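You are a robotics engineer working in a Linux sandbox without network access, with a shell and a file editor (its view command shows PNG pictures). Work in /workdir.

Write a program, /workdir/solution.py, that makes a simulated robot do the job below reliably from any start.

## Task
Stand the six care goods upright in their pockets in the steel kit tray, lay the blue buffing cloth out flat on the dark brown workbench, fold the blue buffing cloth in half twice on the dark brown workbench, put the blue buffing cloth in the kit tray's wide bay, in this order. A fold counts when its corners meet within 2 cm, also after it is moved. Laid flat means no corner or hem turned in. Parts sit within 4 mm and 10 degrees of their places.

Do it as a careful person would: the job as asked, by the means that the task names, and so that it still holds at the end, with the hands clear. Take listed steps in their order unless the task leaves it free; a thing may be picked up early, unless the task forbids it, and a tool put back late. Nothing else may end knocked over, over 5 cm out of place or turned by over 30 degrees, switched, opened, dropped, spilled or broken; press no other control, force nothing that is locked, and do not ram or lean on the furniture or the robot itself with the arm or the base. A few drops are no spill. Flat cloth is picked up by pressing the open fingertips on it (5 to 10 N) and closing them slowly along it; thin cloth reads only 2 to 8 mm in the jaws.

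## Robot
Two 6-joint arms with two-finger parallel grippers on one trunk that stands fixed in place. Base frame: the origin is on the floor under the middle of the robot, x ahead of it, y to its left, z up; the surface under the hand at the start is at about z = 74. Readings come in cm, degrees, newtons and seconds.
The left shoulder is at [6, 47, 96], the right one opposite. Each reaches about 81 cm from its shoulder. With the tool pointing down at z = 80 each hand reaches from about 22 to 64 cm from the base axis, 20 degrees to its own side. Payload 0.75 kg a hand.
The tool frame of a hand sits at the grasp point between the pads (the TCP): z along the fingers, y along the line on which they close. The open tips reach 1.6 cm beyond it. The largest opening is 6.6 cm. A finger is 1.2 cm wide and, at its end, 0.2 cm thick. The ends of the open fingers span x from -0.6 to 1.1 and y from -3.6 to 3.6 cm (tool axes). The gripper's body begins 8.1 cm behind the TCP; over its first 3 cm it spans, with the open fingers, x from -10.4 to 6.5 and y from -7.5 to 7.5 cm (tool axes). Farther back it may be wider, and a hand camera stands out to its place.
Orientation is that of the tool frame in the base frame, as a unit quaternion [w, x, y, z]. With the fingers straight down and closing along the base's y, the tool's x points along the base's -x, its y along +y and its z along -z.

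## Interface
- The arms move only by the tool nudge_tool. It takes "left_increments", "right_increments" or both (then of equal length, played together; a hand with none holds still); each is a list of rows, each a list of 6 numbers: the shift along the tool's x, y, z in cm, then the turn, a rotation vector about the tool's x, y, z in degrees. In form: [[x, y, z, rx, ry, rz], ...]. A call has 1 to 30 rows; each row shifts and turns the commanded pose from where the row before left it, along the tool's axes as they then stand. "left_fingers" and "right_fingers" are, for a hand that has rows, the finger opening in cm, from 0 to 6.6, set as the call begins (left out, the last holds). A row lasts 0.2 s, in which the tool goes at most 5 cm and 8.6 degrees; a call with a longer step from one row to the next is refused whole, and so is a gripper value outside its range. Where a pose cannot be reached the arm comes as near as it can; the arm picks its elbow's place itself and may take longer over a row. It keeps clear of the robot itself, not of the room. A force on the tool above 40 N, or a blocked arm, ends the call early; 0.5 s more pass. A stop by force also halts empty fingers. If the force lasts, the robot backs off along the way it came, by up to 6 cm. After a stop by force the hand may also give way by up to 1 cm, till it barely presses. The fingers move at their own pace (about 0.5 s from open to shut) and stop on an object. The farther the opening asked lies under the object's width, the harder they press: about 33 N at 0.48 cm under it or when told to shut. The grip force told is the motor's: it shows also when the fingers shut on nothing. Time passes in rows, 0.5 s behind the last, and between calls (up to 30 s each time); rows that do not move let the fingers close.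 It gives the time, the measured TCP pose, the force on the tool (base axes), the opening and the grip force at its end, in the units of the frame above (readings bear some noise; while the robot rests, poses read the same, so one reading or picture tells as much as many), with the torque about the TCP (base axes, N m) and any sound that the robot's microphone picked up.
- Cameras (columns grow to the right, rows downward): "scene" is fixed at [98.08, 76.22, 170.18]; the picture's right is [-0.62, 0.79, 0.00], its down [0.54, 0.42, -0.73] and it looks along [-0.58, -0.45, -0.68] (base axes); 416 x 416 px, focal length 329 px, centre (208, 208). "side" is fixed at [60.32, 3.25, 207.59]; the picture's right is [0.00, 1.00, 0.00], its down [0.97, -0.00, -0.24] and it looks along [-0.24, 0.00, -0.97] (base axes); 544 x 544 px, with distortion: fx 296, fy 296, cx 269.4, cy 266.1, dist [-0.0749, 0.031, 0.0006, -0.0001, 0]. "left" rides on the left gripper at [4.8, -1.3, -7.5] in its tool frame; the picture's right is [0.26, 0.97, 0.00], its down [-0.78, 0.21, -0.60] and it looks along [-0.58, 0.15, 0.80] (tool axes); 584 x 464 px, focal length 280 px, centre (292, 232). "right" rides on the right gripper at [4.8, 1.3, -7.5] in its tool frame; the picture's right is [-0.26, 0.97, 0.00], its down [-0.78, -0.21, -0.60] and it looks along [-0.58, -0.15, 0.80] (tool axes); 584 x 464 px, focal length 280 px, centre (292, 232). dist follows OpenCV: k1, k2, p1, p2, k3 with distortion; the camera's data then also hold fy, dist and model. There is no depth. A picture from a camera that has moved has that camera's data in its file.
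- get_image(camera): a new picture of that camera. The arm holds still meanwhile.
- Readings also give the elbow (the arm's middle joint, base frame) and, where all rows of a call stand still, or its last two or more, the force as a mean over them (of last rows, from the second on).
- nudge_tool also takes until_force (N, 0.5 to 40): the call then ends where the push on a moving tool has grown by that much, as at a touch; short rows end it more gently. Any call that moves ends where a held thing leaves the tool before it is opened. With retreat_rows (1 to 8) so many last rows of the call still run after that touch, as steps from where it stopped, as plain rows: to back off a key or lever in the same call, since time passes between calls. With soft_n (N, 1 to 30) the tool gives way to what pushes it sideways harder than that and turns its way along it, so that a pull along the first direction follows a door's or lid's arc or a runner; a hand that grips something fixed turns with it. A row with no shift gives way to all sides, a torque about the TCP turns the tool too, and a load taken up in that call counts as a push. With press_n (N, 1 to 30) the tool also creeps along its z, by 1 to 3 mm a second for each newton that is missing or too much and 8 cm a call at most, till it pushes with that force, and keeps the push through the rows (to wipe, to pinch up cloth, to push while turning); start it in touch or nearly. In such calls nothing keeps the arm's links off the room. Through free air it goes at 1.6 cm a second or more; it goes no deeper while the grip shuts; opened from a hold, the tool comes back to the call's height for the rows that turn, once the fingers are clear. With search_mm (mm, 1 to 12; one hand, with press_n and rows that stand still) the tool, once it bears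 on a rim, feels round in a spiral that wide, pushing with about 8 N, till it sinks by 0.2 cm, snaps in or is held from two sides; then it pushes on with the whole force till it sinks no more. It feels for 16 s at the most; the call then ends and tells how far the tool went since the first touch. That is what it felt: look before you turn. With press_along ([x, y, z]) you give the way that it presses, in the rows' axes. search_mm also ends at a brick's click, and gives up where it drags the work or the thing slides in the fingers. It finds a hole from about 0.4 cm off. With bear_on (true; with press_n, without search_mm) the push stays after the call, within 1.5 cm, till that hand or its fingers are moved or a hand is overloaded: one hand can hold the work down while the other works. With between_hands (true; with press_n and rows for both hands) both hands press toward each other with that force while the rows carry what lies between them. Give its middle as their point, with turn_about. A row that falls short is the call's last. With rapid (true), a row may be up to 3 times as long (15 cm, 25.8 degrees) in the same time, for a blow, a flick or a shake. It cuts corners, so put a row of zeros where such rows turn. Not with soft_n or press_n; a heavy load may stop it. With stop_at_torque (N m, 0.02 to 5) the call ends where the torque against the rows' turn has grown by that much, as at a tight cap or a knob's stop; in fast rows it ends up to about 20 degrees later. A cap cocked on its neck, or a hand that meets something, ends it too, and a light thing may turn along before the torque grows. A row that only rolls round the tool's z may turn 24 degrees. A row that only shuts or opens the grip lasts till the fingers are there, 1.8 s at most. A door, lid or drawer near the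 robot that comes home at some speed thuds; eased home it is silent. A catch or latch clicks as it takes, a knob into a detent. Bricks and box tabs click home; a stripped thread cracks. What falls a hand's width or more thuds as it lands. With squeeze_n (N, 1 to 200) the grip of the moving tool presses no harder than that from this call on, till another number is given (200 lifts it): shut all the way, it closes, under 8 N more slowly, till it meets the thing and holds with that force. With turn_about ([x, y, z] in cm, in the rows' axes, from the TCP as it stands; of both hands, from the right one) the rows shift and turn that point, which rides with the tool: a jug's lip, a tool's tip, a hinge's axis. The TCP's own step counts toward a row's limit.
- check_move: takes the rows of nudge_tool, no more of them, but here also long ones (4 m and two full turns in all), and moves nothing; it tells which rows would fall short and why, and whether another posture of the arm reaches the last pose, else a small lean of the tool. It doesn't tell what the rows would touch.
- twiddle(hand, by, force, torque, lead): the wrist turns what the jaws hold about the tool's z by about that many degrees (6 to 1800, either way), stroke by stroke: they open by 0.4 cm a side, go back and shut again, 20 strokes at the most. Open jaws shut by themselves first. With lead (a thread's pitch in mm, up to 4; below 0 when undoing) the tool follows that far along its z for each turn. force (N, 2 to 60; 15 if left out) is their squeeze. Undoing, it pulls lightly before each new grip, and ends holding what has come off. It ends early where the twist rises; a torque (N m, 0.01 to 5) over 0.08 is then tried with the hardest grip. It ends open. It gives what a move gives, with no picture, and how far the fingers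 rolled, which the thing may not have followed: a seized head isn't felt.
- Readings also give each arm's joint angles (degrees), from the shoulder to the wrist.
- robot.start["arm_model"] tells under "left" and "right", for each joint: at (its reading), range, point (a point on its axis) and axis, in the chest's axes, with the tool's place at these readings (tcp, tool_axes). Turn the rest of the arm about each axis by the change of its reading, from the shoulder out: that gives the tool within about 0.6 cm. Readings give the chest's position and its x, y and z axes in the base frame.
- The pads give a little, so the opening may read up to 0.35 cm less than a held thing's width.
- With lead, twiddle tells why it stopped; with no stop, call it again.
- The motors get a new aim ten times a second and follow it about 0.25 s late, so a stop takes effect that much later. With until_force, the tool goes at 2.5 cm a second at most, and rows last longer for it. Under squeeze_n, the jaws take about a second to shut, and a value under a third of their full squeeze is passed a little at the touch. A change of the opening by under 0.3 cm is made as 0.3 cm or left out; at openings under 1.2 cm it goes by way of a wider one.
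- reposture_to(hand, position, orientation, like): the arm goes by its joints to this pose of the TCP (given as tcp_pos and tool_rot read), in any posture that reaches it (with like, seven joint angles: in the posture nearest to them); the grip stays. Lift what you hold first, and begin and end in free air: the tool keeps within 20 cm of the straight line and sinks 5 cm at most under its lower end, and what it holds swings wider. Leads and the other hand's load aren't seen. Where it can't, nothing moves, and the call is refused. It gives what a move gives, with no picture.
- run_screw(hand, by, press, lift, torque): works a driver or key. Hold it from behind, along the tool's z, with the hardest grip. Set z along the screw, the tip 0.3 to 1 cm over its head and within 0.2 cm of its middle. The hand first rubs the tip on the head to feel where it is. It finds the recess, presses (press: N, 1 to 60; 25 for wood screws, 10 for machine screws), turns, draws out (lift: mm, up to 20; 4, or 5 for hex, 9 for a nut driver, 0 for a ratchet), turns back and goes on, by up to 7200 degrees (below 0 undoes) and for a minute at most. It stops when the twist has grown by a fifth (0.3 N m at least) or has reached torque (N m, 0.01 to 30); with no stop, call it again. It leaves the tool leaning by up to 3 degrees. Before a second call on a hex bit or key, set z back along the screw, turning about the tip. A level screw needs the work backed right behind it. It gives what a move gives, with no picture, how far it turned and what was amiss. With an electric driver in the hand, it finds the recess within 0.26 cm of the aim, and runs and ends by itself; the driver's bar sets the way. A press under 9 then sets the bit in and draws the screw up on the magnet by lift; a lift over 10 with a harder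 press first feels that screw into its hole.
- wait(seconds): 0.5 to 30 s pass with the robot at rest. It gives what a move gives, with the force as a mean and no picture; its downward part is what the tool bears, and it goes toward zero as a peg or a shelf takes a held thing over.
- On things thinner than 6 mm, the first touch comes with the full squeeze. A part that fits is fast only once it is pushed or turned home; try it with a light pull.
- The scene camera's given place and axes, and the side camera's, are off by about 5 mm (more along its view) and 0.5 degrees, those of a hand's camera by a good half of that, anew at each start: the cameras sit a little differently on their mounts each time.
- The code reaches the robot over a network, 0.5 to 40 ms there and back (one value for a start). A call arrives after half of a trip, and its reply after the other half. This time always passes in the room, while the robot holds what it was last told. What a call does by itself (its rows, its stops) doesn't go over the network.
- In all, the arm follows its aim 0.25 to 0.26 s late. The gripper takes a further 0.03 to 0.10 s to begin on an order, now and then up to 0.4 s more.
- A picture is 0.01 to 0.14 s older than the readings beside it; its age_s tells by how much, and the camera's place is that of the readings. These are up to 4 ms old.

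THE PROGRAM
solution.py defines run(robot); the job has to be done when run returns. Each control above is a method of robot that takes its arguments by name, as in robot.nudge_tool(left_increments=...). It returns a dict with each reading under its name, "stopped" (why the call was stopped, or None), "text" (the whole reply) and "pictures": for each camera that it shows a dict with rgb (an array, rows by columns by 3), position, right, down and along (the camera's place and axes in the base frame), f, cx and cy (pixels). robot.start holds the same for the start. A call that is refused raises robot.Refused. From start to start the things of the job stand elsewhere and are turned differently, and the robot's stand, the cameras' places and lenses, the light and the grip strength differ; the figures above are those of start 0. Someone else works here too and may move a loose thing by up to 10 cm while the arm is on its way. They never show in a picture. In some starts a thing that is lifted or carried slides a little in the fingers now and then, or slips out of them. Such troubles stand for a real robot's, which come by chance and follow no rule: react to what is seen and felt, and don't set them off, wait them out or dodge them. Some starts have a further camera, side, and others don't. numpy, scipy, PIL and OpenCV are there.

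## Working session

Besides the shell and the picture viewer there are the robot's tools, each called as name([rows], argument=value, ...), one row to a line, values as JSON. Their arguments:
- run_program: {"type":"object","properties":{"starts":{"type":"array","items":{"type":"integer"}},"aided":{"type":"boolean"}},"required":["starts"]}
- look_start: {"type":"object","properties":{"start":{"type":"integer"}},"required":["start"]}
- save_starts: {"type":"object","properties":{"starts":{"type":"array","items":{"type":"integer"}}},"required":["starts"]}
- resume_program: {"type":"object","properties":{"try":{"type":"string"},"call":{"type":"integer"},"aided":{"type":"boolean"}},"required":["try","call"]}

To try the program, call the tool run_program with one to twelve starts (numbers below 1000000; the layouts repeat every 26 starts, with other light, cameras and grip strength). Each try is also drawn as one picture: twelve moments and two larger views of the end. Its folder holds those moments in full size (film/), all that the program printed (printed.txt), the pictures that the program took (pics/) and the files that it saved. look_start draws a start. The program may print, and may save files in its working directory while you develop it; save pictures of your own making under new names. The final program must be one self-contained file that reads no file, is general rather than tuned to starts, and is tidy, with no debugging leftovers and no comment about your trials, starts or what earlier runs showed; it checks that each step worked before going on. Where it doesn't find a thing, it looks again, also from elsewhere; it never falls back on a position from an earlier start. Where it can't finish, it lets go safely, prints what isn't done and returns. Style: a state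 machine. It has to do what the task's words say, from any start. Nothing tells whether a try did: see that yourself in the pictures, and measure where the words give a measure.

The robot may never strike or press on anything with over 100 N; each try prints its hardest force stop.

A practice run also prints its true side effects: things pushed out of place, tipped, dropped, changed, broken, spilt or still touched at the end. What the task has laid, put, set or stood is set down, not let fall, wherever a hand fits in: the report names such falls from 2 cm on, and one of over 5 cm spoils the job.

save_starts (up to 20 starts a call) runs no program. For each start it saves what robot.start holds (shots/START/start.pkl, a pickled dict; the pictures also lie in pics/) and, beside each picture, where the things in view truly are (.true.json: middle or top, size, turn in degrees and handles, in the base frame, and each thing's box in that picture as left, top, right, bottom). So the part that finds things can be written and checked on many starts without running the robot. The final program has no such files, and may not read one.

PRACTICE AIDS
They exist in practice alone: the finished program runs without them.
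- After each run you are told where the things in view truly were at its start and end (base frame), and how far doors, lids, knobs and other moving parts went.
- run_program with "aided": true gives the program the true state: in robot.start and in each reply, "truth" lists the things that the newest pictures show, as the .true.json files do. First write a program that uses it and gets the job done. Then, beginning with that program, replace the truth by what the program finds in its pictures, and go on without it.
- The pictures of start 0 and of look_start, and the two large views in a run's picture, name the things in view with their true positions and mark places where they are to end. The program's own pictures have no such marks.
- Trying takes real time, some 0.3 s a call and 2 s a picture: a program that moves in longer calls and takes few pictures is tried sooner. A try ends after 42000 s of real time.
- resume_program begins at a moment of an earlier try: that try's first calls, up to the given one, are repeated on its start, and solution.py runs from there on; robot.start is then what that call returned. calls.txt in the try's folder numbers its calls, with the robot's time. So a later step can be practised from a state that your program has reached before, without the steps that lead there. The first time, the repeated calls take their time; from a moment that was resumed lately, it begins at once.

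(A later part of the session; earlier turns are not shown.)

```bash
cd /workdir && cat src/g_sheet.py src/dev3.py
```

```text
# ---------------------------------------------------------------- seeing the cloth

LENGTH, WIDTH, CELL = 38.8, 29.3, 4.85
QUARTER = vec(15.5, 20.5)
CLOTH_POINTS = BENCH_CHART.points(BENCH + 0.2)


def over(values, limit):
    return np.maximum(values - limit, 0)


def angle_between(a, b):
    return np.degrees(np.arccos(np.clip(a @ b, -1, 1)))


def flat(point):
    return vec(point[0], point[1], 0.0)


def on_bench(point):
    return vec(point[0], point[1], BENCH)


def disk(radius):
    size = 2 * int(round(radius / BENCH_CHART.cell)) + 1
    return cv2.getStructuringElement(cv2.MORPH_ELLIPSE, (size, size))


def sharpness(view, points, steepest=0.68):
    """How well a view shows points on the bench: 0 where it does not, or only at a slant."""
    distance = np.linalg.norm(points - view.pose.p, axis=-1)
    steep = (view.pose.p[2] - points[..., 2]) / distance
    return np.where(view.shows(view.project(points)) & (steep > steepest), steep ** 3 / distance, 0)


def cloth_chart(view, points):
    """How much each cell of the bench's chart looks like the cloth, blue or white amid blue, in a view."""
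    tint = view.tint - view.bench_tint.astype(np.float32)
    blueness = tint[..., 1] - tint[..., 0]
    blue_or_white = np.clip(np.minimum((blueness + 0.3 * tint[..., 2] - 0.42) / 0.3, (blueness - 0.12) / 0.1) + 0.5, 0, 1)
    pixels = view.project(points)
    blue = cv2.morphologyEx((sample(view.likeness("blue"), pixels) > 0.5).astype(np.uint8), cv2.MORPH_OPEN, disk(0.2))
    return sample(blue_or_white, pixels) * cv2.dilate(blue, disk(1.4))


def paleness(view, points):
    """How far from blue a view shows the points."""
    return sample(view.tint[..., 0] - view.tint[..., 1], view.project(points))


def weave_chart(pale):
    """For each cell, a complex number whose angle is four times the heading of the cloth's white lines there."""
    pale = cv2.GaussianBlur(pale, (0, 0), 1.2)
    slope = np.gradient(pale, axis=1) + 1j * np.gradient(pale, axis=0)
    return ndimage.uniform_filter(slope ** 4 / (np.abs(slope) ** 2 + 1e-9), 7)


def white_line(view, point, along):
    """The shift from a point to the white line that runs by it in the given direction; none if no line shows."""
    across, steps = np.cross(UP, along), np.arange(-2.3, 2.31, 0.1)
    points = point + 0.2 * UP + steps[:, None, None] * across + np.arange(-1, 2.5, 0.2)[:, None] * along
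    redness = np.median(paleness(view, points), axis=1)
    peak = over(redness - np.median(redness), 0.5 * (redness.max() - np.median(redness))) * (np.abs(steps - steps[redness.argmax()]) < 0.7)
    P('  line %.2f at %.2f' % (redness.max() - np.median(redness), peak @ steps / (peak.sum() + 1e-9)))
    return across * (peak @ steps / peak.sum() if peak.max() > 0.08 else 0.0)


Tip = collections.namedtuple("Tip", "place legs flaw")


class Sheet:
    """The cloth as views show it at some height above the bench, each place taken from the view that shows it best."""

    def __init__(self, world, views=(), height=0.2):
        self.bench, self.height = world.surface(), height
        self.likeness, self.pale, self.sharpness = np.zeros((3, *BENCH_CHART.shape), np.float32)
        self.mask, self.weave = np.zeros(BENCH_CHART.shape, np.uint8), np.zeros(BENCH_CHART.shape, complex)
        self.area, self.outline, self.depth = 0.0, None, None
        for view in views:
            self.add(view)

    def add(self, view):
        points = BENCH_CHART.points(BENCH + self.height)
        pale, shown = paleness(view, points), sharpness(view, points)
        better = shown > self.sharpness
        for chart, seen in ((self.likeness, cloth_chart(view, points)), (self.pale, pale), (self.weave, weave_chart(pale)), (self.sharpness, shown)):
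            chart[better] = seen[better]
        mask = cv2.morphologyEx((cv2.GaussianBlur(self.likeness, (0, 0), 0.7) > 0.5).astype(np.uint8), cv2.MORPH_OPEN, disk(0.4))
        pieces, count = ndimage.label(mask)
        sizes = ndimage.sum(self.bench, pieces, range(1, count + 1)) * BENCH_CHART.cell ** 2
        if count and sizes.max() > 8:
            self.mask = ndimage.binary_fill_holes(pieces == 1 + sizes.argmax()).astype(np.uint8)
            contour = cv2.findContours(self.mask, cv2.RETR_EXTERNAL, cv2.CHAIN_APPROX_NONE)[0][0][:, 0]
            self.outline = np.column_stack([BENCH_CHART.places(contour), np.full(len(contour), BENCH)])
            self.area = self.mask.sum() * BENCH_CHART.cell ** 2
            self.depth = distance_chart(self.mask == 0) - distance_chart(self.mask == 1)

    def unseen(self):
        """Points to which the cloth may go on beyond what the views show."""
        return CLOTH_POINTS[(cv2.dilate(self.mask, disk(1.0)) > 0) & (self.sharpness == 0)]

    def rectangle(self):
        """The least rectangle round the cloth: a frame with y along its long side, toward the left, and its size."""
        (x, y), size, angle = cv2.minAreaRect(self.outline[:, :2].astype(np.float32))
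        return Pose(vec(x, y, BENCH), about_z(wrap(angle + 90 * (size[0] > size[1]), 180))), np.sort(size)

    def corner(self, far, left):
        """Where the cloth's edges meet at a corner of its rectangle, given by signs, and how far it stays from there."""
        frame, size = self.rectangle()
        points = frame.local(self.outline)[:, :2] * (far, left)
        gaps = np.linalg.norm(points - size / 2, axis=1)
        corner = np.percentile(points[gaps < gaps.min() + 4.5], 85, axis=0)
        return frame.apply(np.append(corner * (far, left), 0)), np.linalg.norm(points - corner, axis=1).min()

    def strays(self, size):
        """How far at the most the outline strays from a rectangle of that size: by its corners' places, and by cuts and dents."""
        signs = np.array([(1, 1), (1, -1), (-1, -1), (-1, 1)])
        corners, cuts = zip(*[self.corner(*sign) for sign in signs])
        seen, ideal = (points @ (1, 1j) for points in (np.array(corners)[:, :2], signs * (size + 0.6) / 2))
        fitted = seen.mean() + ideal * np.exp(1j * np.angle(np.vdot(ideal, seen - seen.mean())))
        dents = -on_chart(self.depth, np.linspace(corners, np.roll(corners, 1, axis=0), 60))
        return np.abs(seen - fitted).max(), max(*cuts, dents.max())

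    def cut(self, start, way, across):
        """Along a band from `start`, 1.2 to 3.8 cm to one side: the steps from where it meets the cloth on, and its paleness at each."""
        steps = np.arange(-4, 14, 0.1)
        cells = BENCH_CHART.cells(start + steps[:, None, None] * way + np.arange(1.2, 3.9, 0.2)[:, None] * across)
        cloth, pale = (np.median(sample(chart, cells), axis=1) for chart in (self.likeness, self.pale))
        edge = np.cumsum(0.5 - cloth[steps < 6]).argmax() + 1
        return steps[edge:], pale[edge:]

    def creased_on_line(self, corner, way, across):
        """Whether a crease lies on a white line near a corner, so that no line shows just inside it."""
        pale = self.cut(corner, way, across)[1][:32]
        P('  crease', ''.join('%d' % np.clip((x - pale.min()) * 12, 0, 9) for x in pale))
        return (pale - np.minimum.accumulate(pale)).max() < 0.15

    def layer_corners(self, corner, inward, side):
        """Near a folded cloth's open corner: where its outline has that corner, and where, by the white lines, its top layer has."""
        ways, edges, lines = np.array([inward, -side]), np.zeros(2), np.zeros(2)
        for i in (0, 1, 0):
            steps, pale = self.cut(corner + edges[1 - i] * ways[1 - i], ways[i], ways[1 - i])
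            edges[i], window = steps[0] + 0.2, np.abs(steps - steps[0] - CELL) < CELL / 2
            wave = over(pale[window], np.median(pale[window])) @ np.exp(2j * np.pi * (steps[window] - edges[i]) / CELL)
            lines[i] = edges[i] + wrap(np.angle(wave) / (2 * np.pi) * CELL - 1.4, CELL) + 1.4
        P('  layers', edges, lines)
        return [corner + edges @ ways, corner + lines @ ways]

    def tips(self):
        """The outline's convex corners, each with the directions of its two legs and how unlike a true corner it is."""
        ring = np.vstack([self.outline, self.outline[:1]])
        run = np.append(0, np.cumsum(np.linalg.norm(np.diff(ring, axis=0), axis=1)))
        steps = np.arange(0, run[-1], 0.2)
        at = lambda shift: np.column_stack([np.interp(steps + shift, run, ring[:, i], period=run[-1]) for i in range(3)])
        bulge = on_chart(self.depth, (at(-2.5) + at(2.5)) / 2) > 0
        bulge = bulge * np.linalg.norm((at(-2.5) + at(2.5)) / 2 - at(0), axis=1)
        found = np.flatnonzero((bulge == ndimage.maximum_filter1d(bulge, 21, mode="wrap")) & (bulge > 0.6))
        legs = [[unit(at(5 * side)[i] - at(side)[i]) for side in (-1, 1)] for i in found]
        return [Tip(at(0)[i], pair, min(abs(angle_between(*pair) - 90) / 30, 1) + min(over(1.35, bulge[i]) / 0.5, 1))
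                for i, pair in zip(found, legs)]

    def alignment(self, start, end, parts=4):
        """How well the white lines on the cloth's side of a line follow it, from -1 to 1: they do along a hem that lies on top."""
        inward = unit(np.cross(end - start, UP))
        inward *= np.sign(inward @ (self.outline.mean(0) - start))
        points = np.linspace(start, end, 160)[:, None] + np.arange(0, 6, 0.25)[:, None] * inward
        weave = (on_chart(self.weave, points) * (on_chart(self.depth, points) > 1.2)).reshape(parts, -1)
        return np.mean((weave.sum(1) * np.exp(-4j * np.radians(heading(end - start)))).real / (np.abs(weave).sum(1) + 1e-3))

    def true_corners(self):
        """The places of the outline's tips, those first that are square and lie along the white lines."""
        doubt = lambda tip: tip.flaw - sum(self.alignment(tip.place, tip.place + 9 * leg, 1) for leg in tip.legs)
        return [tip.place for tip in sorted(self.tips(), key=doubt)]

    def offset(self, view, point, radius):
        """How far from where it was charted a closer view shows the cloth round a point, or None if it differs."""
        likeness, shown = cloth_chart(view, CLOTH_POINTS), sharpness(view, CLOTH_POINTS, 0.4)
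        column, row = np.round(BENCH_CHART.cells(point)).astype(int)
        half, reach = int(radius / BENCH_CHART.cell), 20
        around = lambda chart, size: cv2.getRectSubPix(np.float32(chart), (2 * size + 1,) * 2, (float(column), float(row)))
        weight = around(shown > 0, half) * disk(half * BENCH_CHART.cell)
        misfit = cv2.matchTemplate(around(self.likeness, half + reach), around(likeness, half), cv2.TM_SQDIFF, mask=weight)
        shifts = np.stack(np.meshgrid(*[np.arange(-reach, reach + 1)] * 2), -1) * BENCH_CHART.cell
        misfit = misfit * BENCH_CHART.cell ** 2 + 0.3 * np.linalg.norm(shifts, axis=2)
        share = np.exp((misfit.min() - misfit) / 0.3)
        shift = (shifts * share[..., None]).sum((0, 1)) / share.sum()
        cloth = (around(likeness, half) * weight).sum() * BENCH_CHART.cell ** 2
        P('  offset', -shift, 'misfit %.1f cloth %.0f' % (misfit.min(), cloth))
        return flat(-shift) if misfit.min() < 2 + radius and norm(shift) < 3.6 and cloth > 6 else None


import pickle, time
LOG=[]; OUT=open('out.txt','w'); T0=time.time(); WHY=collections.Counter()
np.set_printoptions(linewidth=200,suppress=True,precision=2,legacy='1.25')
class Spy:
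    def __init__(s,r): s.r=r; s.start=r.start; s.Refused=r.Refused; s.clock=r.start.get('clock',0); s.truth=r.start.get('truth'); s.n=0; s.last=r.start; s.aided='truth' in r.start; SPY.append(s)
    def __getattr__(s,name):
        def call(**k):
            try: r=getattr(s.r,name)(**k)
            except s.Refused as e: P('REFUSED',name,str(e)[:200]); s.n+=1; raise
            s.n+=1; s.clock=r.get('clock',s.clock); s.truth=r.get('truth',s.truth); s.aided|='truth' in r
            if 'clock' in r: s.last=r
            extra={k:v for k,v in r.items() if k not in ('text','pictures','truth','stopped','clock','chest position','chest axes') and not k.startswith(('left_','right_')) and 'joints allow' not in k and 'stops so far' not in k}
            if extra and name!='get_image': P('EXTRA',name,str(extra)[:400])
            if r.get('stopped'): P('STOPPED',name,r['stopped'])
            return r
        return call
V={}; SPY=[]; JOBS=[]; GAUGE=[np.zeros(3)]
def P(*a): print('[%d %.0fs]'%(SPY[0].n,SPY[0].clock),*a,file=OUT,flush=True)
def true(name): return [t for t in (SPY[0].truth or []) if name in t['name']]
def CLOTH(tag,grip=None):
    if not SPY[0].aided: return
    cams=JOBS[0].body.fixed_cameras
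    if grip is not None: JOBS[0].body.look(grip.arm); LOG[-1]['tag']=tag; cams=[None]+cams
    if tag=='decide': cams=[None]+cams
    TRUTH.clear()
    for cam in cams:
        if cam: SPY[0].get_image(camera=cam)
        if true('blue'): break
    else: return P('TRUE',tag,'not seen')
    t=true('blue')[0]; tr=true('steel kit tray')
    if tr: GAUGE[0]=flat(JOBS[0].world.tray.p-tr[0]['centre'])
    c=np.array(t['own_corners'])+GAUGE[0]; d=np.sort(spatial.distance.pdist(c)); h=np.sort(spatial.distance.pdist(c[:,:2]))
    TRUTH[:]=[d,t]
    if tag in('down','FINAL','hang'):
        l=JOBS[0].world.tray.local(c); P('TRUE',tag,'x',(l[:,0]-BAY).round(1),'y',l[:,1].round(1),'z',(c[:,2]-FLOOR).round(1),'top',t['top_z'],'max %.1f'%d[-1])
    elif grip is None: P('TRUE',tag,'open',t['lies_open'],'top',t['top_z'],(c-BENCH*UP).round(1).tolist(),'gaps',d.round(1),'level %.1f'%h[-1])
    else: P('TRUE',tag,'in',((c-grip.hem)@grip.inward).round(1),'side',((c-grip.hem)@grip.side).round(1),'z',(c[:,2]-BENCH).round(1),'top',t['top_z'],'max %.1f'%d[-1])
VIEWS=[]; TRUTH=[]; OPT=eval('dict(%s)'%open('/workdir/opts.txt').read())
def EXTRA(job,point,tag='bay',ds=(26,30,34),clear=87):
    a=job.left; qs=list(itertools.islice(a.viewpoints(point,ds,clear),24)); got=qs[:1]
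    while qs and len(got)<3: got.append(max(qs,key=lambda q:min(norm(a.camera_at(q)[0].p-a.camera_at(g)[0].p) for g in got)))
    for q in got: job.body.travel(a,q,fingers=OPEN); job.body.look(a); LOG[-1]['tag']=tag
_decide=ClothJob.decide
def decide(s):
    r=_decide(s); P('VERDICT',r.__name__)
    if OPT.get('spots') and len(s.done)>1:
        f,size=s.sheet.rectangle()
        if len(s.done)==2:
            for a in s.arms:
                q=next(a.viewpoints(f.apply((0,a.sign*13,0.5)),(24,28,32),81),None); s.body.park(s.body.other(a))
                if q is not None: s.body.travel(a,q,fingers=OPEN); s.body.look(a); LOG[-1]['tag']='strip'
        else: s.body.park(s.right); EXTRA(s,f.p+UP,'quarter',(22,26,30),82)
    if TRUTH and OPT.get('gate'):
        d,t=TRUTH
        if r.__name__=='fold_again' and d[1]>2.3: P('GATE strip'); s.done=[]; r=s.spread
        if r.__name__=='stow' and d[-1]>3.2: P('GATE quarter'); s.done=[]; r=s.pull
    return None if OPT.get('once') and r.__name__ in('spread','pull') and s.attempts['first fold'] else r
ClothJob.decide=decide
_add=Sheet.add
def add(s,v):
    if not s.sharpness.any(): VIEWS.clear()
    VIEWS.append(v); _add(s,v)
Sheet.add=add
def SHOW(job):
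    sheet=job.sheet; im=np.zeros(BENCH_CHART.shape+(3,),np.uint8); best=np.zeros(BENCH_CHART.shape)
< truncated lines 259-260 >
...ct(CLOTH_POINTS))[b]; best[b]=s[b]
    im=(255*(im/255.)**0.7).astype(np.uint8)
    for t in sheet.tips(): cv2.circle(im,tuple(np.round(BENCH_CHART.cells(t.place)).astype(int).tolist()),4,(255,0,0),1)
    im=cv2.getRectSubPix(im,(260,300),tuple(map(float,BENCH_CHART.cells(sheet.outline.mean(0))))).transpose(1,0,2)[::-1,::-1]
    cv2.imwrite('sheet_%04d.jpg'%SPY[0].n,np.ascontiguousarray(im[:,:,::-1])); P('  views',len(VIEWS))
_look=Body.look
def look(self,arm):
    v=_look(self,arm); v.n=SPY[0].n
    LOG.append(dict(n=SPY[0].n,side=arm.side,q=arm.q.copy(),pose=(v.pose.p,v.pose.R),mount=(arm.mount.p,arm.mount.R),opening=arm.opening,truth=SPY[0].truth,errors=arm.errors.copy(),tint=v.bench_tint))
    return v
Body.look=look
def dump(**k): pickle.dump(dict(log=LOG,start={a:b for a,b in SPY[0].start.items() if a!='pictures'},**k),open('log.pkl','wb'))
def bare_view(v):
    for k in ('smooth','shade','tint','tint_bounds','rgb'): v.__dict__.pop(k,None)
    v.likenesses={}; return v
class Saver(pickle.Pickler):
    def persistent_id(s,o):
        if isinstance(o,type) and globals().get(o.__name__) is o and o.__module__==Pose.__module__: return ('cls',o.__name__)
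        if isinstance(o,Spy): return ('robot',)
        if isinstance(o,Kind): return ('kind',o.name)
        if isinstance(o,np.ndarray) and o.shape[:2]==(464,584) and o.dtype==np.float32: return ('none',)
class Loader(pickle.Unpickler):
    def persistent_load(s,p): return None if p[0]=='none' else globals()[p[1]] if p[0]=='cls' else SPY[0] if p[0]=='robot' else KINDS[p[1]]
def mark(r): return [r['clock']]+list(r['left_tcp_pos'])+list(r['right_tcp_pos'])
def keep(job,state):
    import gzip
    with gzip.open('ck_%d.pkz'%SPY[0].n,'wb',1) as f:
        pickle.dump(dict(n=SPY[0].n,mark=mark(SPY[0].last),state=state),f); Saver(f).dump(job)
    P('KEPT',state)
def opener(f):
    import gzip
    return gzip.open(f,'rb') if f.endswith('z') else open(f,'rb')
def revive():
    import glob
    m=np.array(mark(SPY[0].start)); best=[]
    for f in glob.glob('/workdir/runs/*/ck_*.pk?'):
        h=pickle.load(opener(f)); d=np.abs(np.array(h['mark'])-m); best.append((d[0]*0.05+d[1:].sum(),f))
    d,f=min(best,key=lambda b:(round(b[0],2),[-ord(c) for c in b[1]]))
    with opener(f) as fh: h=pickle.load(fh); job=Loader(fh).load()
    (job.world.__dict__).setdefault('cramped',[]); job.__dict__.setdefault('holds',[]); hasattr(job,'hands') and (job.hands.__dict__.setdefault('calibration',job.job.calibration), job.hands.__dict__.setdefault('blanks',{}), job.__dict__.setdefault('missed',False), job.sheet and job.sheet.__dict__.setdefault('height',0.2)); SPY[0].n=h['n']; P('REVIVED',f,'%.2f'%d,h['state']); job.body.note(SPY[0].start)
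    if d>1.0:
        for arm in job.body.arms: job.body.synchronise(arm)
    return job,h['state']
KEEP={'chart_bench','fold_once','fold_again','stow','spread'}
def drive(job,state):
    while state:
        if state.__name__ in KEEP: keep(job,state.__name__)
        if state.__name__ in('spread','pull') and time.time()-T0>OPT.get('real',1e9): return P('TIME')
        if state.__name__=='choose' and (not OPT.get('goods',1) or OPT.get('goods')=='auto' and job.world.tray.p[1]>39): return
        if state.__name__ in OPT.get('stop',()): return
        WHY.clear(); t=time.time()
        try: state=state()
        except Trouble as trouble: state=job.recover(state,trouble)
        if WHY: P('  why',dict(WHY))
Machine.run=drive
def variant():
    L=open('/workdir/variants.txt').read().strip().split('\n'); open('/workdir/variants.txt','w').write('\n'.join(L[1:]+L[:1])); P('VARIANT',L[0]); return eval('dict(%s)'%L[0])
def main(robot):
    if robot.start['clock']<1:
        job=Job(robot); JOBS.append(job); job.run(job.wake); state='finish'
    else:
        job,state=revive(); JOBS.append(job); V.update(variant())
        for k in V:
            if k.isupper() and len(k)>1: setattr(FaceGrip,k,V[k])
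    if isinstance(job,Job):
        job=ClothJob(job); state='chart_bench'
    job.run(getattr(job,state)); job.job.finish(); P('END',job.done,dict(job.attempts))
def run(robot):
    robot=Spy(robot)
    try: main(robot)
    except Exception:
        import traceback; P(traceback.format_exc()); print('EXC')
    P('real',time.time()-T0)
    dump()
```

```bash
cd /workdir && cat src/c_arm.py
```

```text
# ---------------------------------------------------------------- arms

class Trouble(Exception):
    """A step did not go as planned; the job looks again and decides anew."""


class Slip(Trouble):
    """A call ended early: what was held left the hand, or the hand met something."""


def box_points(xs, ys, zs):
    return np.array([(x, y, z) for x in xs for y in ys for z in zs], float)


def finger_points(side, opening):
    """Corners of one finger in the tool frame."""
    sections = ((TIP, -0.25, 0.95, 0.0, 0.2), (-3.1, -1.85, 1.9, 0.3, 2.2), (-5.9, -2.8, 2.7, 0.3, 2.4))
    return np.vstack([box_points((x0, x1), (side * (opening / 2 + y0), side * (opening / 2 + y1)), (z,))
                      for z, x0, x1, y0, y1 in sections])


GRIPPER = np.vstack([finger_points(-1, OPEN), finger_points(1, OPEN),
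                     box_points((-10.4, 6.5), (-7.5, 7.5), (-8.1, -11.1))])


def finger_edges(opening):
    """Points on the fingertips' outline as the hand's camera sees it: points, tangents, outward directions."""
    rows = []
    for side in (-1, 1):
        y = opening / 2 + 0.013
        for start, along, length, outward in (
                (vec(0.855, side * y, TIP), vec(-1, 0, 0), 1.015, vec(0, -side, 0)),
                (vec(-0.16, side * y, TIP), vec(-0.341, side * 0.089, -1), 4.5, vec(0, -side, 0)),
                (vec(0.855, side * (y + 0.153), TIP), vec(0.202, side * 0.427, -1), 3.5, vec(1, 0, 0))):
            rows += [(start + along * length * share, unit(along), outward) for share in np.linspace(0.15, 0.85, 14)]
    return [np.array(column) for column in zip(*rows)]


class Arm:
    """One arm: where it is read, where it truly is, and what to command to bring it somewhere.

    `errors` are the calibrated faults of the chain from the base to the camera: six joint offsets,
    the last link's shift and turn, and the base's shift and tilt."""

    ERROR_SPREAD = vec(1.2, 0.8, 0.5, 3, 3, 3, 0.3, 0.3, 0.4, 0.35, 0.35, 0.35, 0.9, 0.9, 0.4, 0.7, 0.7)
    JOINT_MARGIN = vec(5, 0.7, 5, 5, 5, 5)
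    JOINT_PLAY = vec(0.08, 0.08, 0.08, 0.2, 0.25, 0.3)

    def __init__(self, side, start):
        self.side = side
        self.sign = 1 if side == "left" else -1
        chest = Pose(start["chest position"], Rotation.from_matrix(np.array(start["chest axes"]).T).as_matrix())
        self.model = Kinematics(start["arm_model"][side], chest)
        self.shoulder = self.model.shoulder
        self.note(start)
        self.given_mount = self.read.inverse() @ View(start["pictures"][side]).pose
        self.mount = self.given_mount
        self.errors = np.zeros(len(self.ERROR_SPREAD))
        self.command, self.aim, self.goal = self.read, self.q.copy(), self.q.copy()
        self.drift = np.zeros(6)
        self.give = np.column_stack([(0, 0.16, 0.19, 0.5, 0.5, 0), (0.24, 0.55, 0.45, 0.17, 0.15, 0.23)])
        self.give_doubt = [np.diag(vec(sag, 0.15) ** 2) for sag in (0.01, 0.04, 0.04, 0.3, 0.3, 0.01)]

    def note(self, reply):
        self.read = Pose(reply[self.side + "_tcp_pos"], from_quaternion(reply[self.side + "_tool_rot"]))
        joints = np.array(reply[self.side + "_joint angles"])[self.model.used]
        finer = self.model.inverse(self.read, joints)
        self.q = finer if finer is not None and np.abs(finer - joints).max() < 0.5 else joints
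        self.force = np.array(reply[self.side + "_wrist_force"], float)
        self.opening = reply[self.side + "_opening"]
        self.grip = reply[self.side + "_gripper_force"]

    # true poses

    def base_fault(self, errors):
        tilt = turn([errors[15], errors[16], 0.0])
        return Pose(errors[12:15] + self.shoulder - tilt @ self.shoulder, tilt)

    def camera_at(self, q, errors=None):
        """The camera's true pose at joint readings q, and its twist for a unit of each error."""
        errors = self.errors if errors is None else errors
        tool, points, axes = self.model.chain(q + errors[:6])
        camera = tool @ self.given_mount.moved(errors[6:12])
        spin = lambda axes, about: np.vstack([np.radians(np.cross(axes, camera.p - about)).T, axes.T])
        slide = lambda axes: np.vstack([axes.T, np.zeros((3, 3))])
        slope = np.hstack([spin(axes, points), slide(tool.R.T), spin(tool.R.T, camera.p),
                           slide(np.eye(3)), spin(np.eye(3)[:2], self.shoulder)])
        return self.base_fault(errors) @ camera, slope

    def last_link(self):
        return self.given_mount.moved(self.errors[6:12]) @ self.mount.inverse()

    def tool_at(self, q):
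        return self.base_fault(self.errors) @ self.model.forward(q + self.errors[:6]) @ self.last_link()

    @property
    def tool(self):
        return self.tool_at(self.q)

    def joints_for(self, pose, seed=None):
        """Joint readings at which the tool truly stands at `pose`, or None if that is out of easy reach."""
        plain = self.base_fault(self.errors).inverse() @ pose @ self.last_link().inverse()
        q = self.model.solve(plain, (self.goal if seed is None else seed) + self.errors[:6])
        if q is None:
            return None
        q = q - self.errors[:6]
        low, high = self.model.limits.T + np.outer((1, -1), self.JOINT_MARGIN)
        easy = (q > low).all() and (q < high).all() and q[2] > 18 and q[4] > 8 and abs(q[3]) < 110 + 1.5 * np.clip(q[4] - 15, 0, 17)
        return q if easy else None

    def viewpoints(self, point, distances, clear=85.0):
        """Joints at which the camera looks at a point from behind the fingers, the nearest and steepest first."""
        outward = heading(point - self.shoulder)
        for distance, yaw, lean in itertools.product(distances, (0, -50, 50, -100, 100), (0, 12, 24, -15)):
            R = pointing_down(outward + yaw, lean)
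            tool = Pose(point - R @ self.mount.apply(distance * unit((0, -0.28, 1))), R)
            q = self.joints_for(tool, np.zeros(6))
            if q is not None and tool.apply(GRIPPER)[:, 2].min() > clear and tool.p[0] > 22:
                yield q

    # sag and friction

    def loads(self, q):
        """Rough gravity torque on each joint."""
        tool, points, axes = self.model.chain(q)
        masses = ((0.8, (points[1] + points[2]) / 2, 1), (0.6, (points[2] + points[4]) / 2, 2),
                  (0.9, points[4] + (tool.p - points[4]) * 0.42 - tool.R[:, 0], 5))
        torque = np.zeros(6)
        for mass, centre, last in masses:
            lever = np.cross(centre - points[:last + 1], UP)
            torque[:last + 1] -= 0.0981 * mass * (lever * axes[:last + 1]).sum(1)
        return torque

    def aim_for(self, q, drift):
        """Joint command that brings the joints to q, when they last moved the way of `drift` (-1 to 1)."""
        return q - self.give[:, 0] * self.loads(q) + self.give[:, 1] * drift

    def learn_give(self, moved):
        """Refine sag and friction from where the joints came to rest in free air."""
        loads = self.loads(self.q)
        for i in np.flatnonzero(moved & (np.abs(self.drift) > 0.95)):
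            feature = vec(loads[i], -self.drift[i])
            doubt = self.give_doubt[i]
            gain = doubt @ feature / (feature @ doubt @ feature + 0.25 ** 2)
            self.give[i] += gain * np.clip(self.q[i] - self.aim[i] - self.give[i] @ feature, -0.8, 0.8)
            self.give_doubt[i] = doubt - np.outer(gain, feature @ doubt)

    def row_to(self, aim):
        """The row that takes the command to the joint aim."""
        pose = self.model.forward(aim)
        step = self.command.inverse() @ pose
        self.command, self.aim = pose, aim
        return [float(v) for v in (*step.p, *turn_of(step.R))]

    def rows_along(self, joints):
        rows = []
        for q in joints:
            self.drift = np.clip(self.drift + (q - self.goal) / 0.15, -1, 1)
            self.goal = q
            rows.append(self.row_to(self.aim_for(q, self.drift)))
        return rows

    def line(self, poses, step, count=None, seed=None):
        """Joints along straight lines from the present goal through the poses, or None."""
        q = self.goal if seed is None else seed
        here, joints = self.tool_at(q), []
        for pose in poses:
            pieces = count or self.pieces(here, pose, step)
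            for share in np.arange(1, pieces + 1) / pieces:
                q, before = self.joints_for(here.toward(pose, share), q), q
                if q is None or np.abs(q - before).max() > 40:
                    return None
                joints.append(q)
            here = pose
        return joints

    @staticmethod
    def pieces(here, there, step):
        twist = here.twist_to(there)
        return max(1, int(np.ceil(max(norm(twist[:3]) / step, norm(twist[3:]) / min(7.0, 3.5 * step)))))

    def sweep(self, q, seed=None):
        """Joints along a straight line in joint space, in steps that a row allows."""
        start = self.goal if seed is None else seed
        probes = [self.model.forward(start + (q - start) * share) for share in np.linspace(0, 1, 7)]
        count = 6 * max(norm(a.twist_to(b)[:3]) / 3.8 for a, b in zip(probes, probes[1:]))
        count = int(np.ceil(max(count, 6 * max(norm(a.twist_to(b)[3:]) / 7 for a, b in zip(probes, probes[1:])), 1)))
        return [start + (q - start) * share for share in np.arange(1, count + 1) / count]


class Body:
    """The robot: moves of one or both arms, grips and pictures."""

    def __init__(self, robot):
        self.robot = robot
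        self.left, self.right = Arm("left", robot.start), Arm("right", robot.start)
        self.arms = (self.left, self.right)
        self.fixed_cameras = [name for name in ("side", "scene") if name in robot.start["pictures"]]
        self.bench_tints = {}

    def other(self, arm):
        return self.right if arm is self.left else self.left

    def note(self, reply):
        for arm in self.arms:
            arm.note(reply)

    def synchronise(self, arm, lift=0.0):
        """Make the command a known pose again, close to where the arm stands."""
        for rise in (lift, lift + 1.5, lift + 4.0):
            q = arm.model.inverse(arm.read.shifted(rise * UP), arm.q)
            if q is None:
                continue
            aim = arm.aim_for(q, np.zeros(6))
            pose = arm.model.forward(aim)
            like = np.insert(aim, 2, 0.0).tolist()
            try:
                self.note(self.robot.reposture_to(hand=arm.side, position=pose.p.tolist(),
                                                  orientation=to_quaternion(pose.R), like=like))
            except self.robot.Refused:
                continue
            arm.command, arm.aim, arm.goal, arm.drift = pose, aim, q, np.zeros(6)
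            return
        arm.goal, arm.drift = arm.q.copy(), np.zeros(6)
        arm.aim = arm.aim_for(arm.q, arm.drift)
        arm.command = arm.model.forward(arm.aim)

    def send(self, rows, fingers=None, **options):
        """Play rows, given for each arm, together; raises Slip if a call ends early."""
        length = max(len(own) for own in rows.values())
        for first in range(0, length, 30):
            call = dict(options)
            for arm, own in rows.items():
                call[arm.side + "_increments"] = (own + [[0.0] * 6] * (length - len(own)))[first:first + 30]
                if fingers is not None:
                    call[arm.side + "_fingers"] = float(fingers)
            try:
                reply = self.robot.nudge_tool(**call)
                self.note(reply)
                stopped = reply["stopped"] or next((key for key in reply if "out of reach" in key), None)
            except self.robot.Refused as refusal:
                stopped = str(refusal)
            if stopped:
                for arm in rows:
                    self.synchronise(arm, 0.5)
                raise Slip(stopped)

    def follow(self, joints, fingers=None, free=True, **options):
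        """Take each arm along its list of joint readings."""
        if any(path is None for path in joints.values()):
            raise Trouble("the hand cannot go there")
        before = {arm: arm.q for arm in joints}
        self.send({arm: arm.rows_along(path) for arm, path in joints.items()}, fingers, **options)
        if free:
            for arm in joints:
                arm.learn_give(np.abs(arm.q - before[arm]) > 1.5)

    def move(self, arm, poses, step=3.0, fingers=None, free=True):
        """Take the tool along straight lines through the poses."""
        self.follow({arm: arm.line(poses, step)}, fingers, free)

    def move_both(self, poses, step=3.0, fingers=None, free=True):
        """Take several tools along straight lines through their poses, in step with each other."""
        joints = {arm: [arm.goal] for arm in poses}
        for stage in zip(*poses.values()):
            count = max(arm.pieces(arm.tool_at(joints[arm][-1]), pose, step) for arm, pose in zip(poses, stage))
            for arm, pose in zip(poses, stage):
                part = arm.line([pose], step, count, joints[arm][-1])
                if part is None:
                    raise Trouble("the %s hand cannot go there" % arm.side)
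                joints[arm] += part
        self.follow({arm: path[1:] for arm, path in joints.items()}, fingers, free)

    def travel(self, arm, q, clear=87.0, fingers=None):
        """Swing the arm by its joints to q, raising it on the way so that the gripper stays above `clear`."""
        if q is None:
            raise Trouble("the %s hand cannot go there" % arm.side)
        lowest = lambda joints: arm.tool_at(joints).apply(GRIPPER)[:, 2].min()
        clear = min(clear, lowest(arm.goal) - 0.3, lowest(q) - 0.3)
        for raised in (0, 6, 12, 18, 26, 36):
            middle = (arm.goal + q) / 2 - vec(0, raised, 0, 0, 0, 0)
            path = arm.sweep(middle) + arm.sweep(q, middle) if raised else arm.sweep(q)
            if min(lowest(joints) for joints in path) >= clear:
                break
        self.follow({arm: path}, fingers)

    def park(self, arm):
        """Take the hand up and out to its own side."""
        pose = Pose(vec(24, 66 * arm.sign, 106), pointing_down(45 * arm.sign))
        if norm(arm.tool.p - pose.p) > 5:
            self.rise(arm)
            self.travel(arm, arm.joints_for(pose, np.zeros(6)))

    def rise(self, arm, clear=85.0):
        """Lift the hand straight up until the whole gripper is above `clear`."""
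        tool = arm.tool_at(arm.goal)
        lacking = clear - tool.apply(GRIPPER)[:, 2].min()
        if lacking > 0.5:
            joints = arm.line([tool.shifted(lacking * UP)], 2.5) or arm.sweep(arm.goal - vec(0, lacking * 1.2, 0, 0, 0, 0))
            self.follow({arm: joints}, free=False)

    def settle(self, arms, tolerance, tries=4):
        """Work against friction until each tool is within `tolerance` of its goal."""
        for _ in range(tries):
            rows = {}
            for arm in arms:
                miss = arm.goal - arm.q
                if norm(arm.tool.apply([0, 0, 3]) - arm.tool_at(arm.goal).apply([0, 0, 3])) > tolerance:
                    turned = (np.abs(miss) > 0.12) & (miss * arm.drift < 0)
                    wanted = np.where(turned, np.sign(miss), arm.drift)
                    aim = arm.aim + np.clip(miss, -3, 3) * 0.9 + 0.6 * arm.give[:, 1] * (wanted - arm.drift)
                    arm.drift = wanted
                    rows[arm] = [arm.row_to(aim)]
            if not rows:
                return
            self.send(rows)

    def fingers(self, arms, opening, **options):
        """Open or shut the fingers, with the joints eased first so that the jolt does not move them on."""
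        for arm in arms:
            arm.drift = np.zeros(6)
        self.send({arm: [arm.row_to(arm.aim_for(arm.goal, arm.drift))] for arm in arms})
        self.set_fingers(arms, opening, **options)

    def set_fingers(self, arms, opening, **options):
        self.send({arm: [[0.0] * 6] for arm in arms}, opening, **options)

    def wait(self, seconds):
        self.note(self.robot.wait(seconds=seconds))

    def picture(self, camera):
        view = View(self.robot.get_image(camera=camera)["pictures"][camera])
        tints = self.bench_tints.setdefault(camera, [])
        if len(tints) < 12:
            tints += [tint for tint in [view.measure_bench()] if tint is not None]
        if tints:
            view.bench_tint = np.median(tints, axis=0)
        return view

    def look(self, arm):
        """A picture from a hand's camera at its calibrated pose, with the fingers masked."""
        view = self.picture(arm.side)
        view.q = arm.q.copy()
        view.pose = arm.camera_at(arm.q)[0]
        tool = arm.tool
        for side in (-1, 1):
            view.hide(tool.apply(finger_points(side, arm.opening)), 18 if arm.mount is arm.given_mount else 6)
        return view


def fit_mount(arm, views):
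    """The camera's true place on the gripper, from the open fingers' outline in several pictures."""
    view = copy.copy(views[0])
    brightest = np.percentile([v.shade for v in views], 80, axis=0).astype(np.float32)
    points, tangents, outward = finger_edges(OPEN)
    fault = np.zeros(6)
    for reach in (24, 14, 8, 4, 3):
        view.pose = arm.given_mount.moved(fault)
        pixels, normals = view.normals(points, tangents, outward)
        steps, values = profiles(brightest, pixels, normals, reach + 1)
        offsets, found = peaks(steps[1:-1], values[:, 2:] - values[:, :-2], 0.05, 0.4, np.diff(np.exp(values))[:, 1:])
        edges = pixels + offsets[:, None] * normals

        def misses(x):
            seen = view.pixels(arm.given_mount.moved(x).local(points))
            return ((seen - edges) * normals).sum(1)[found] / (reach / 4)

        fault = robust_fit(misses, fault, spread(0.3, 0.3, 0.4, 0.3, 0.3, 0.3))[0]
    return arm.given_mount.moved(fault)
```

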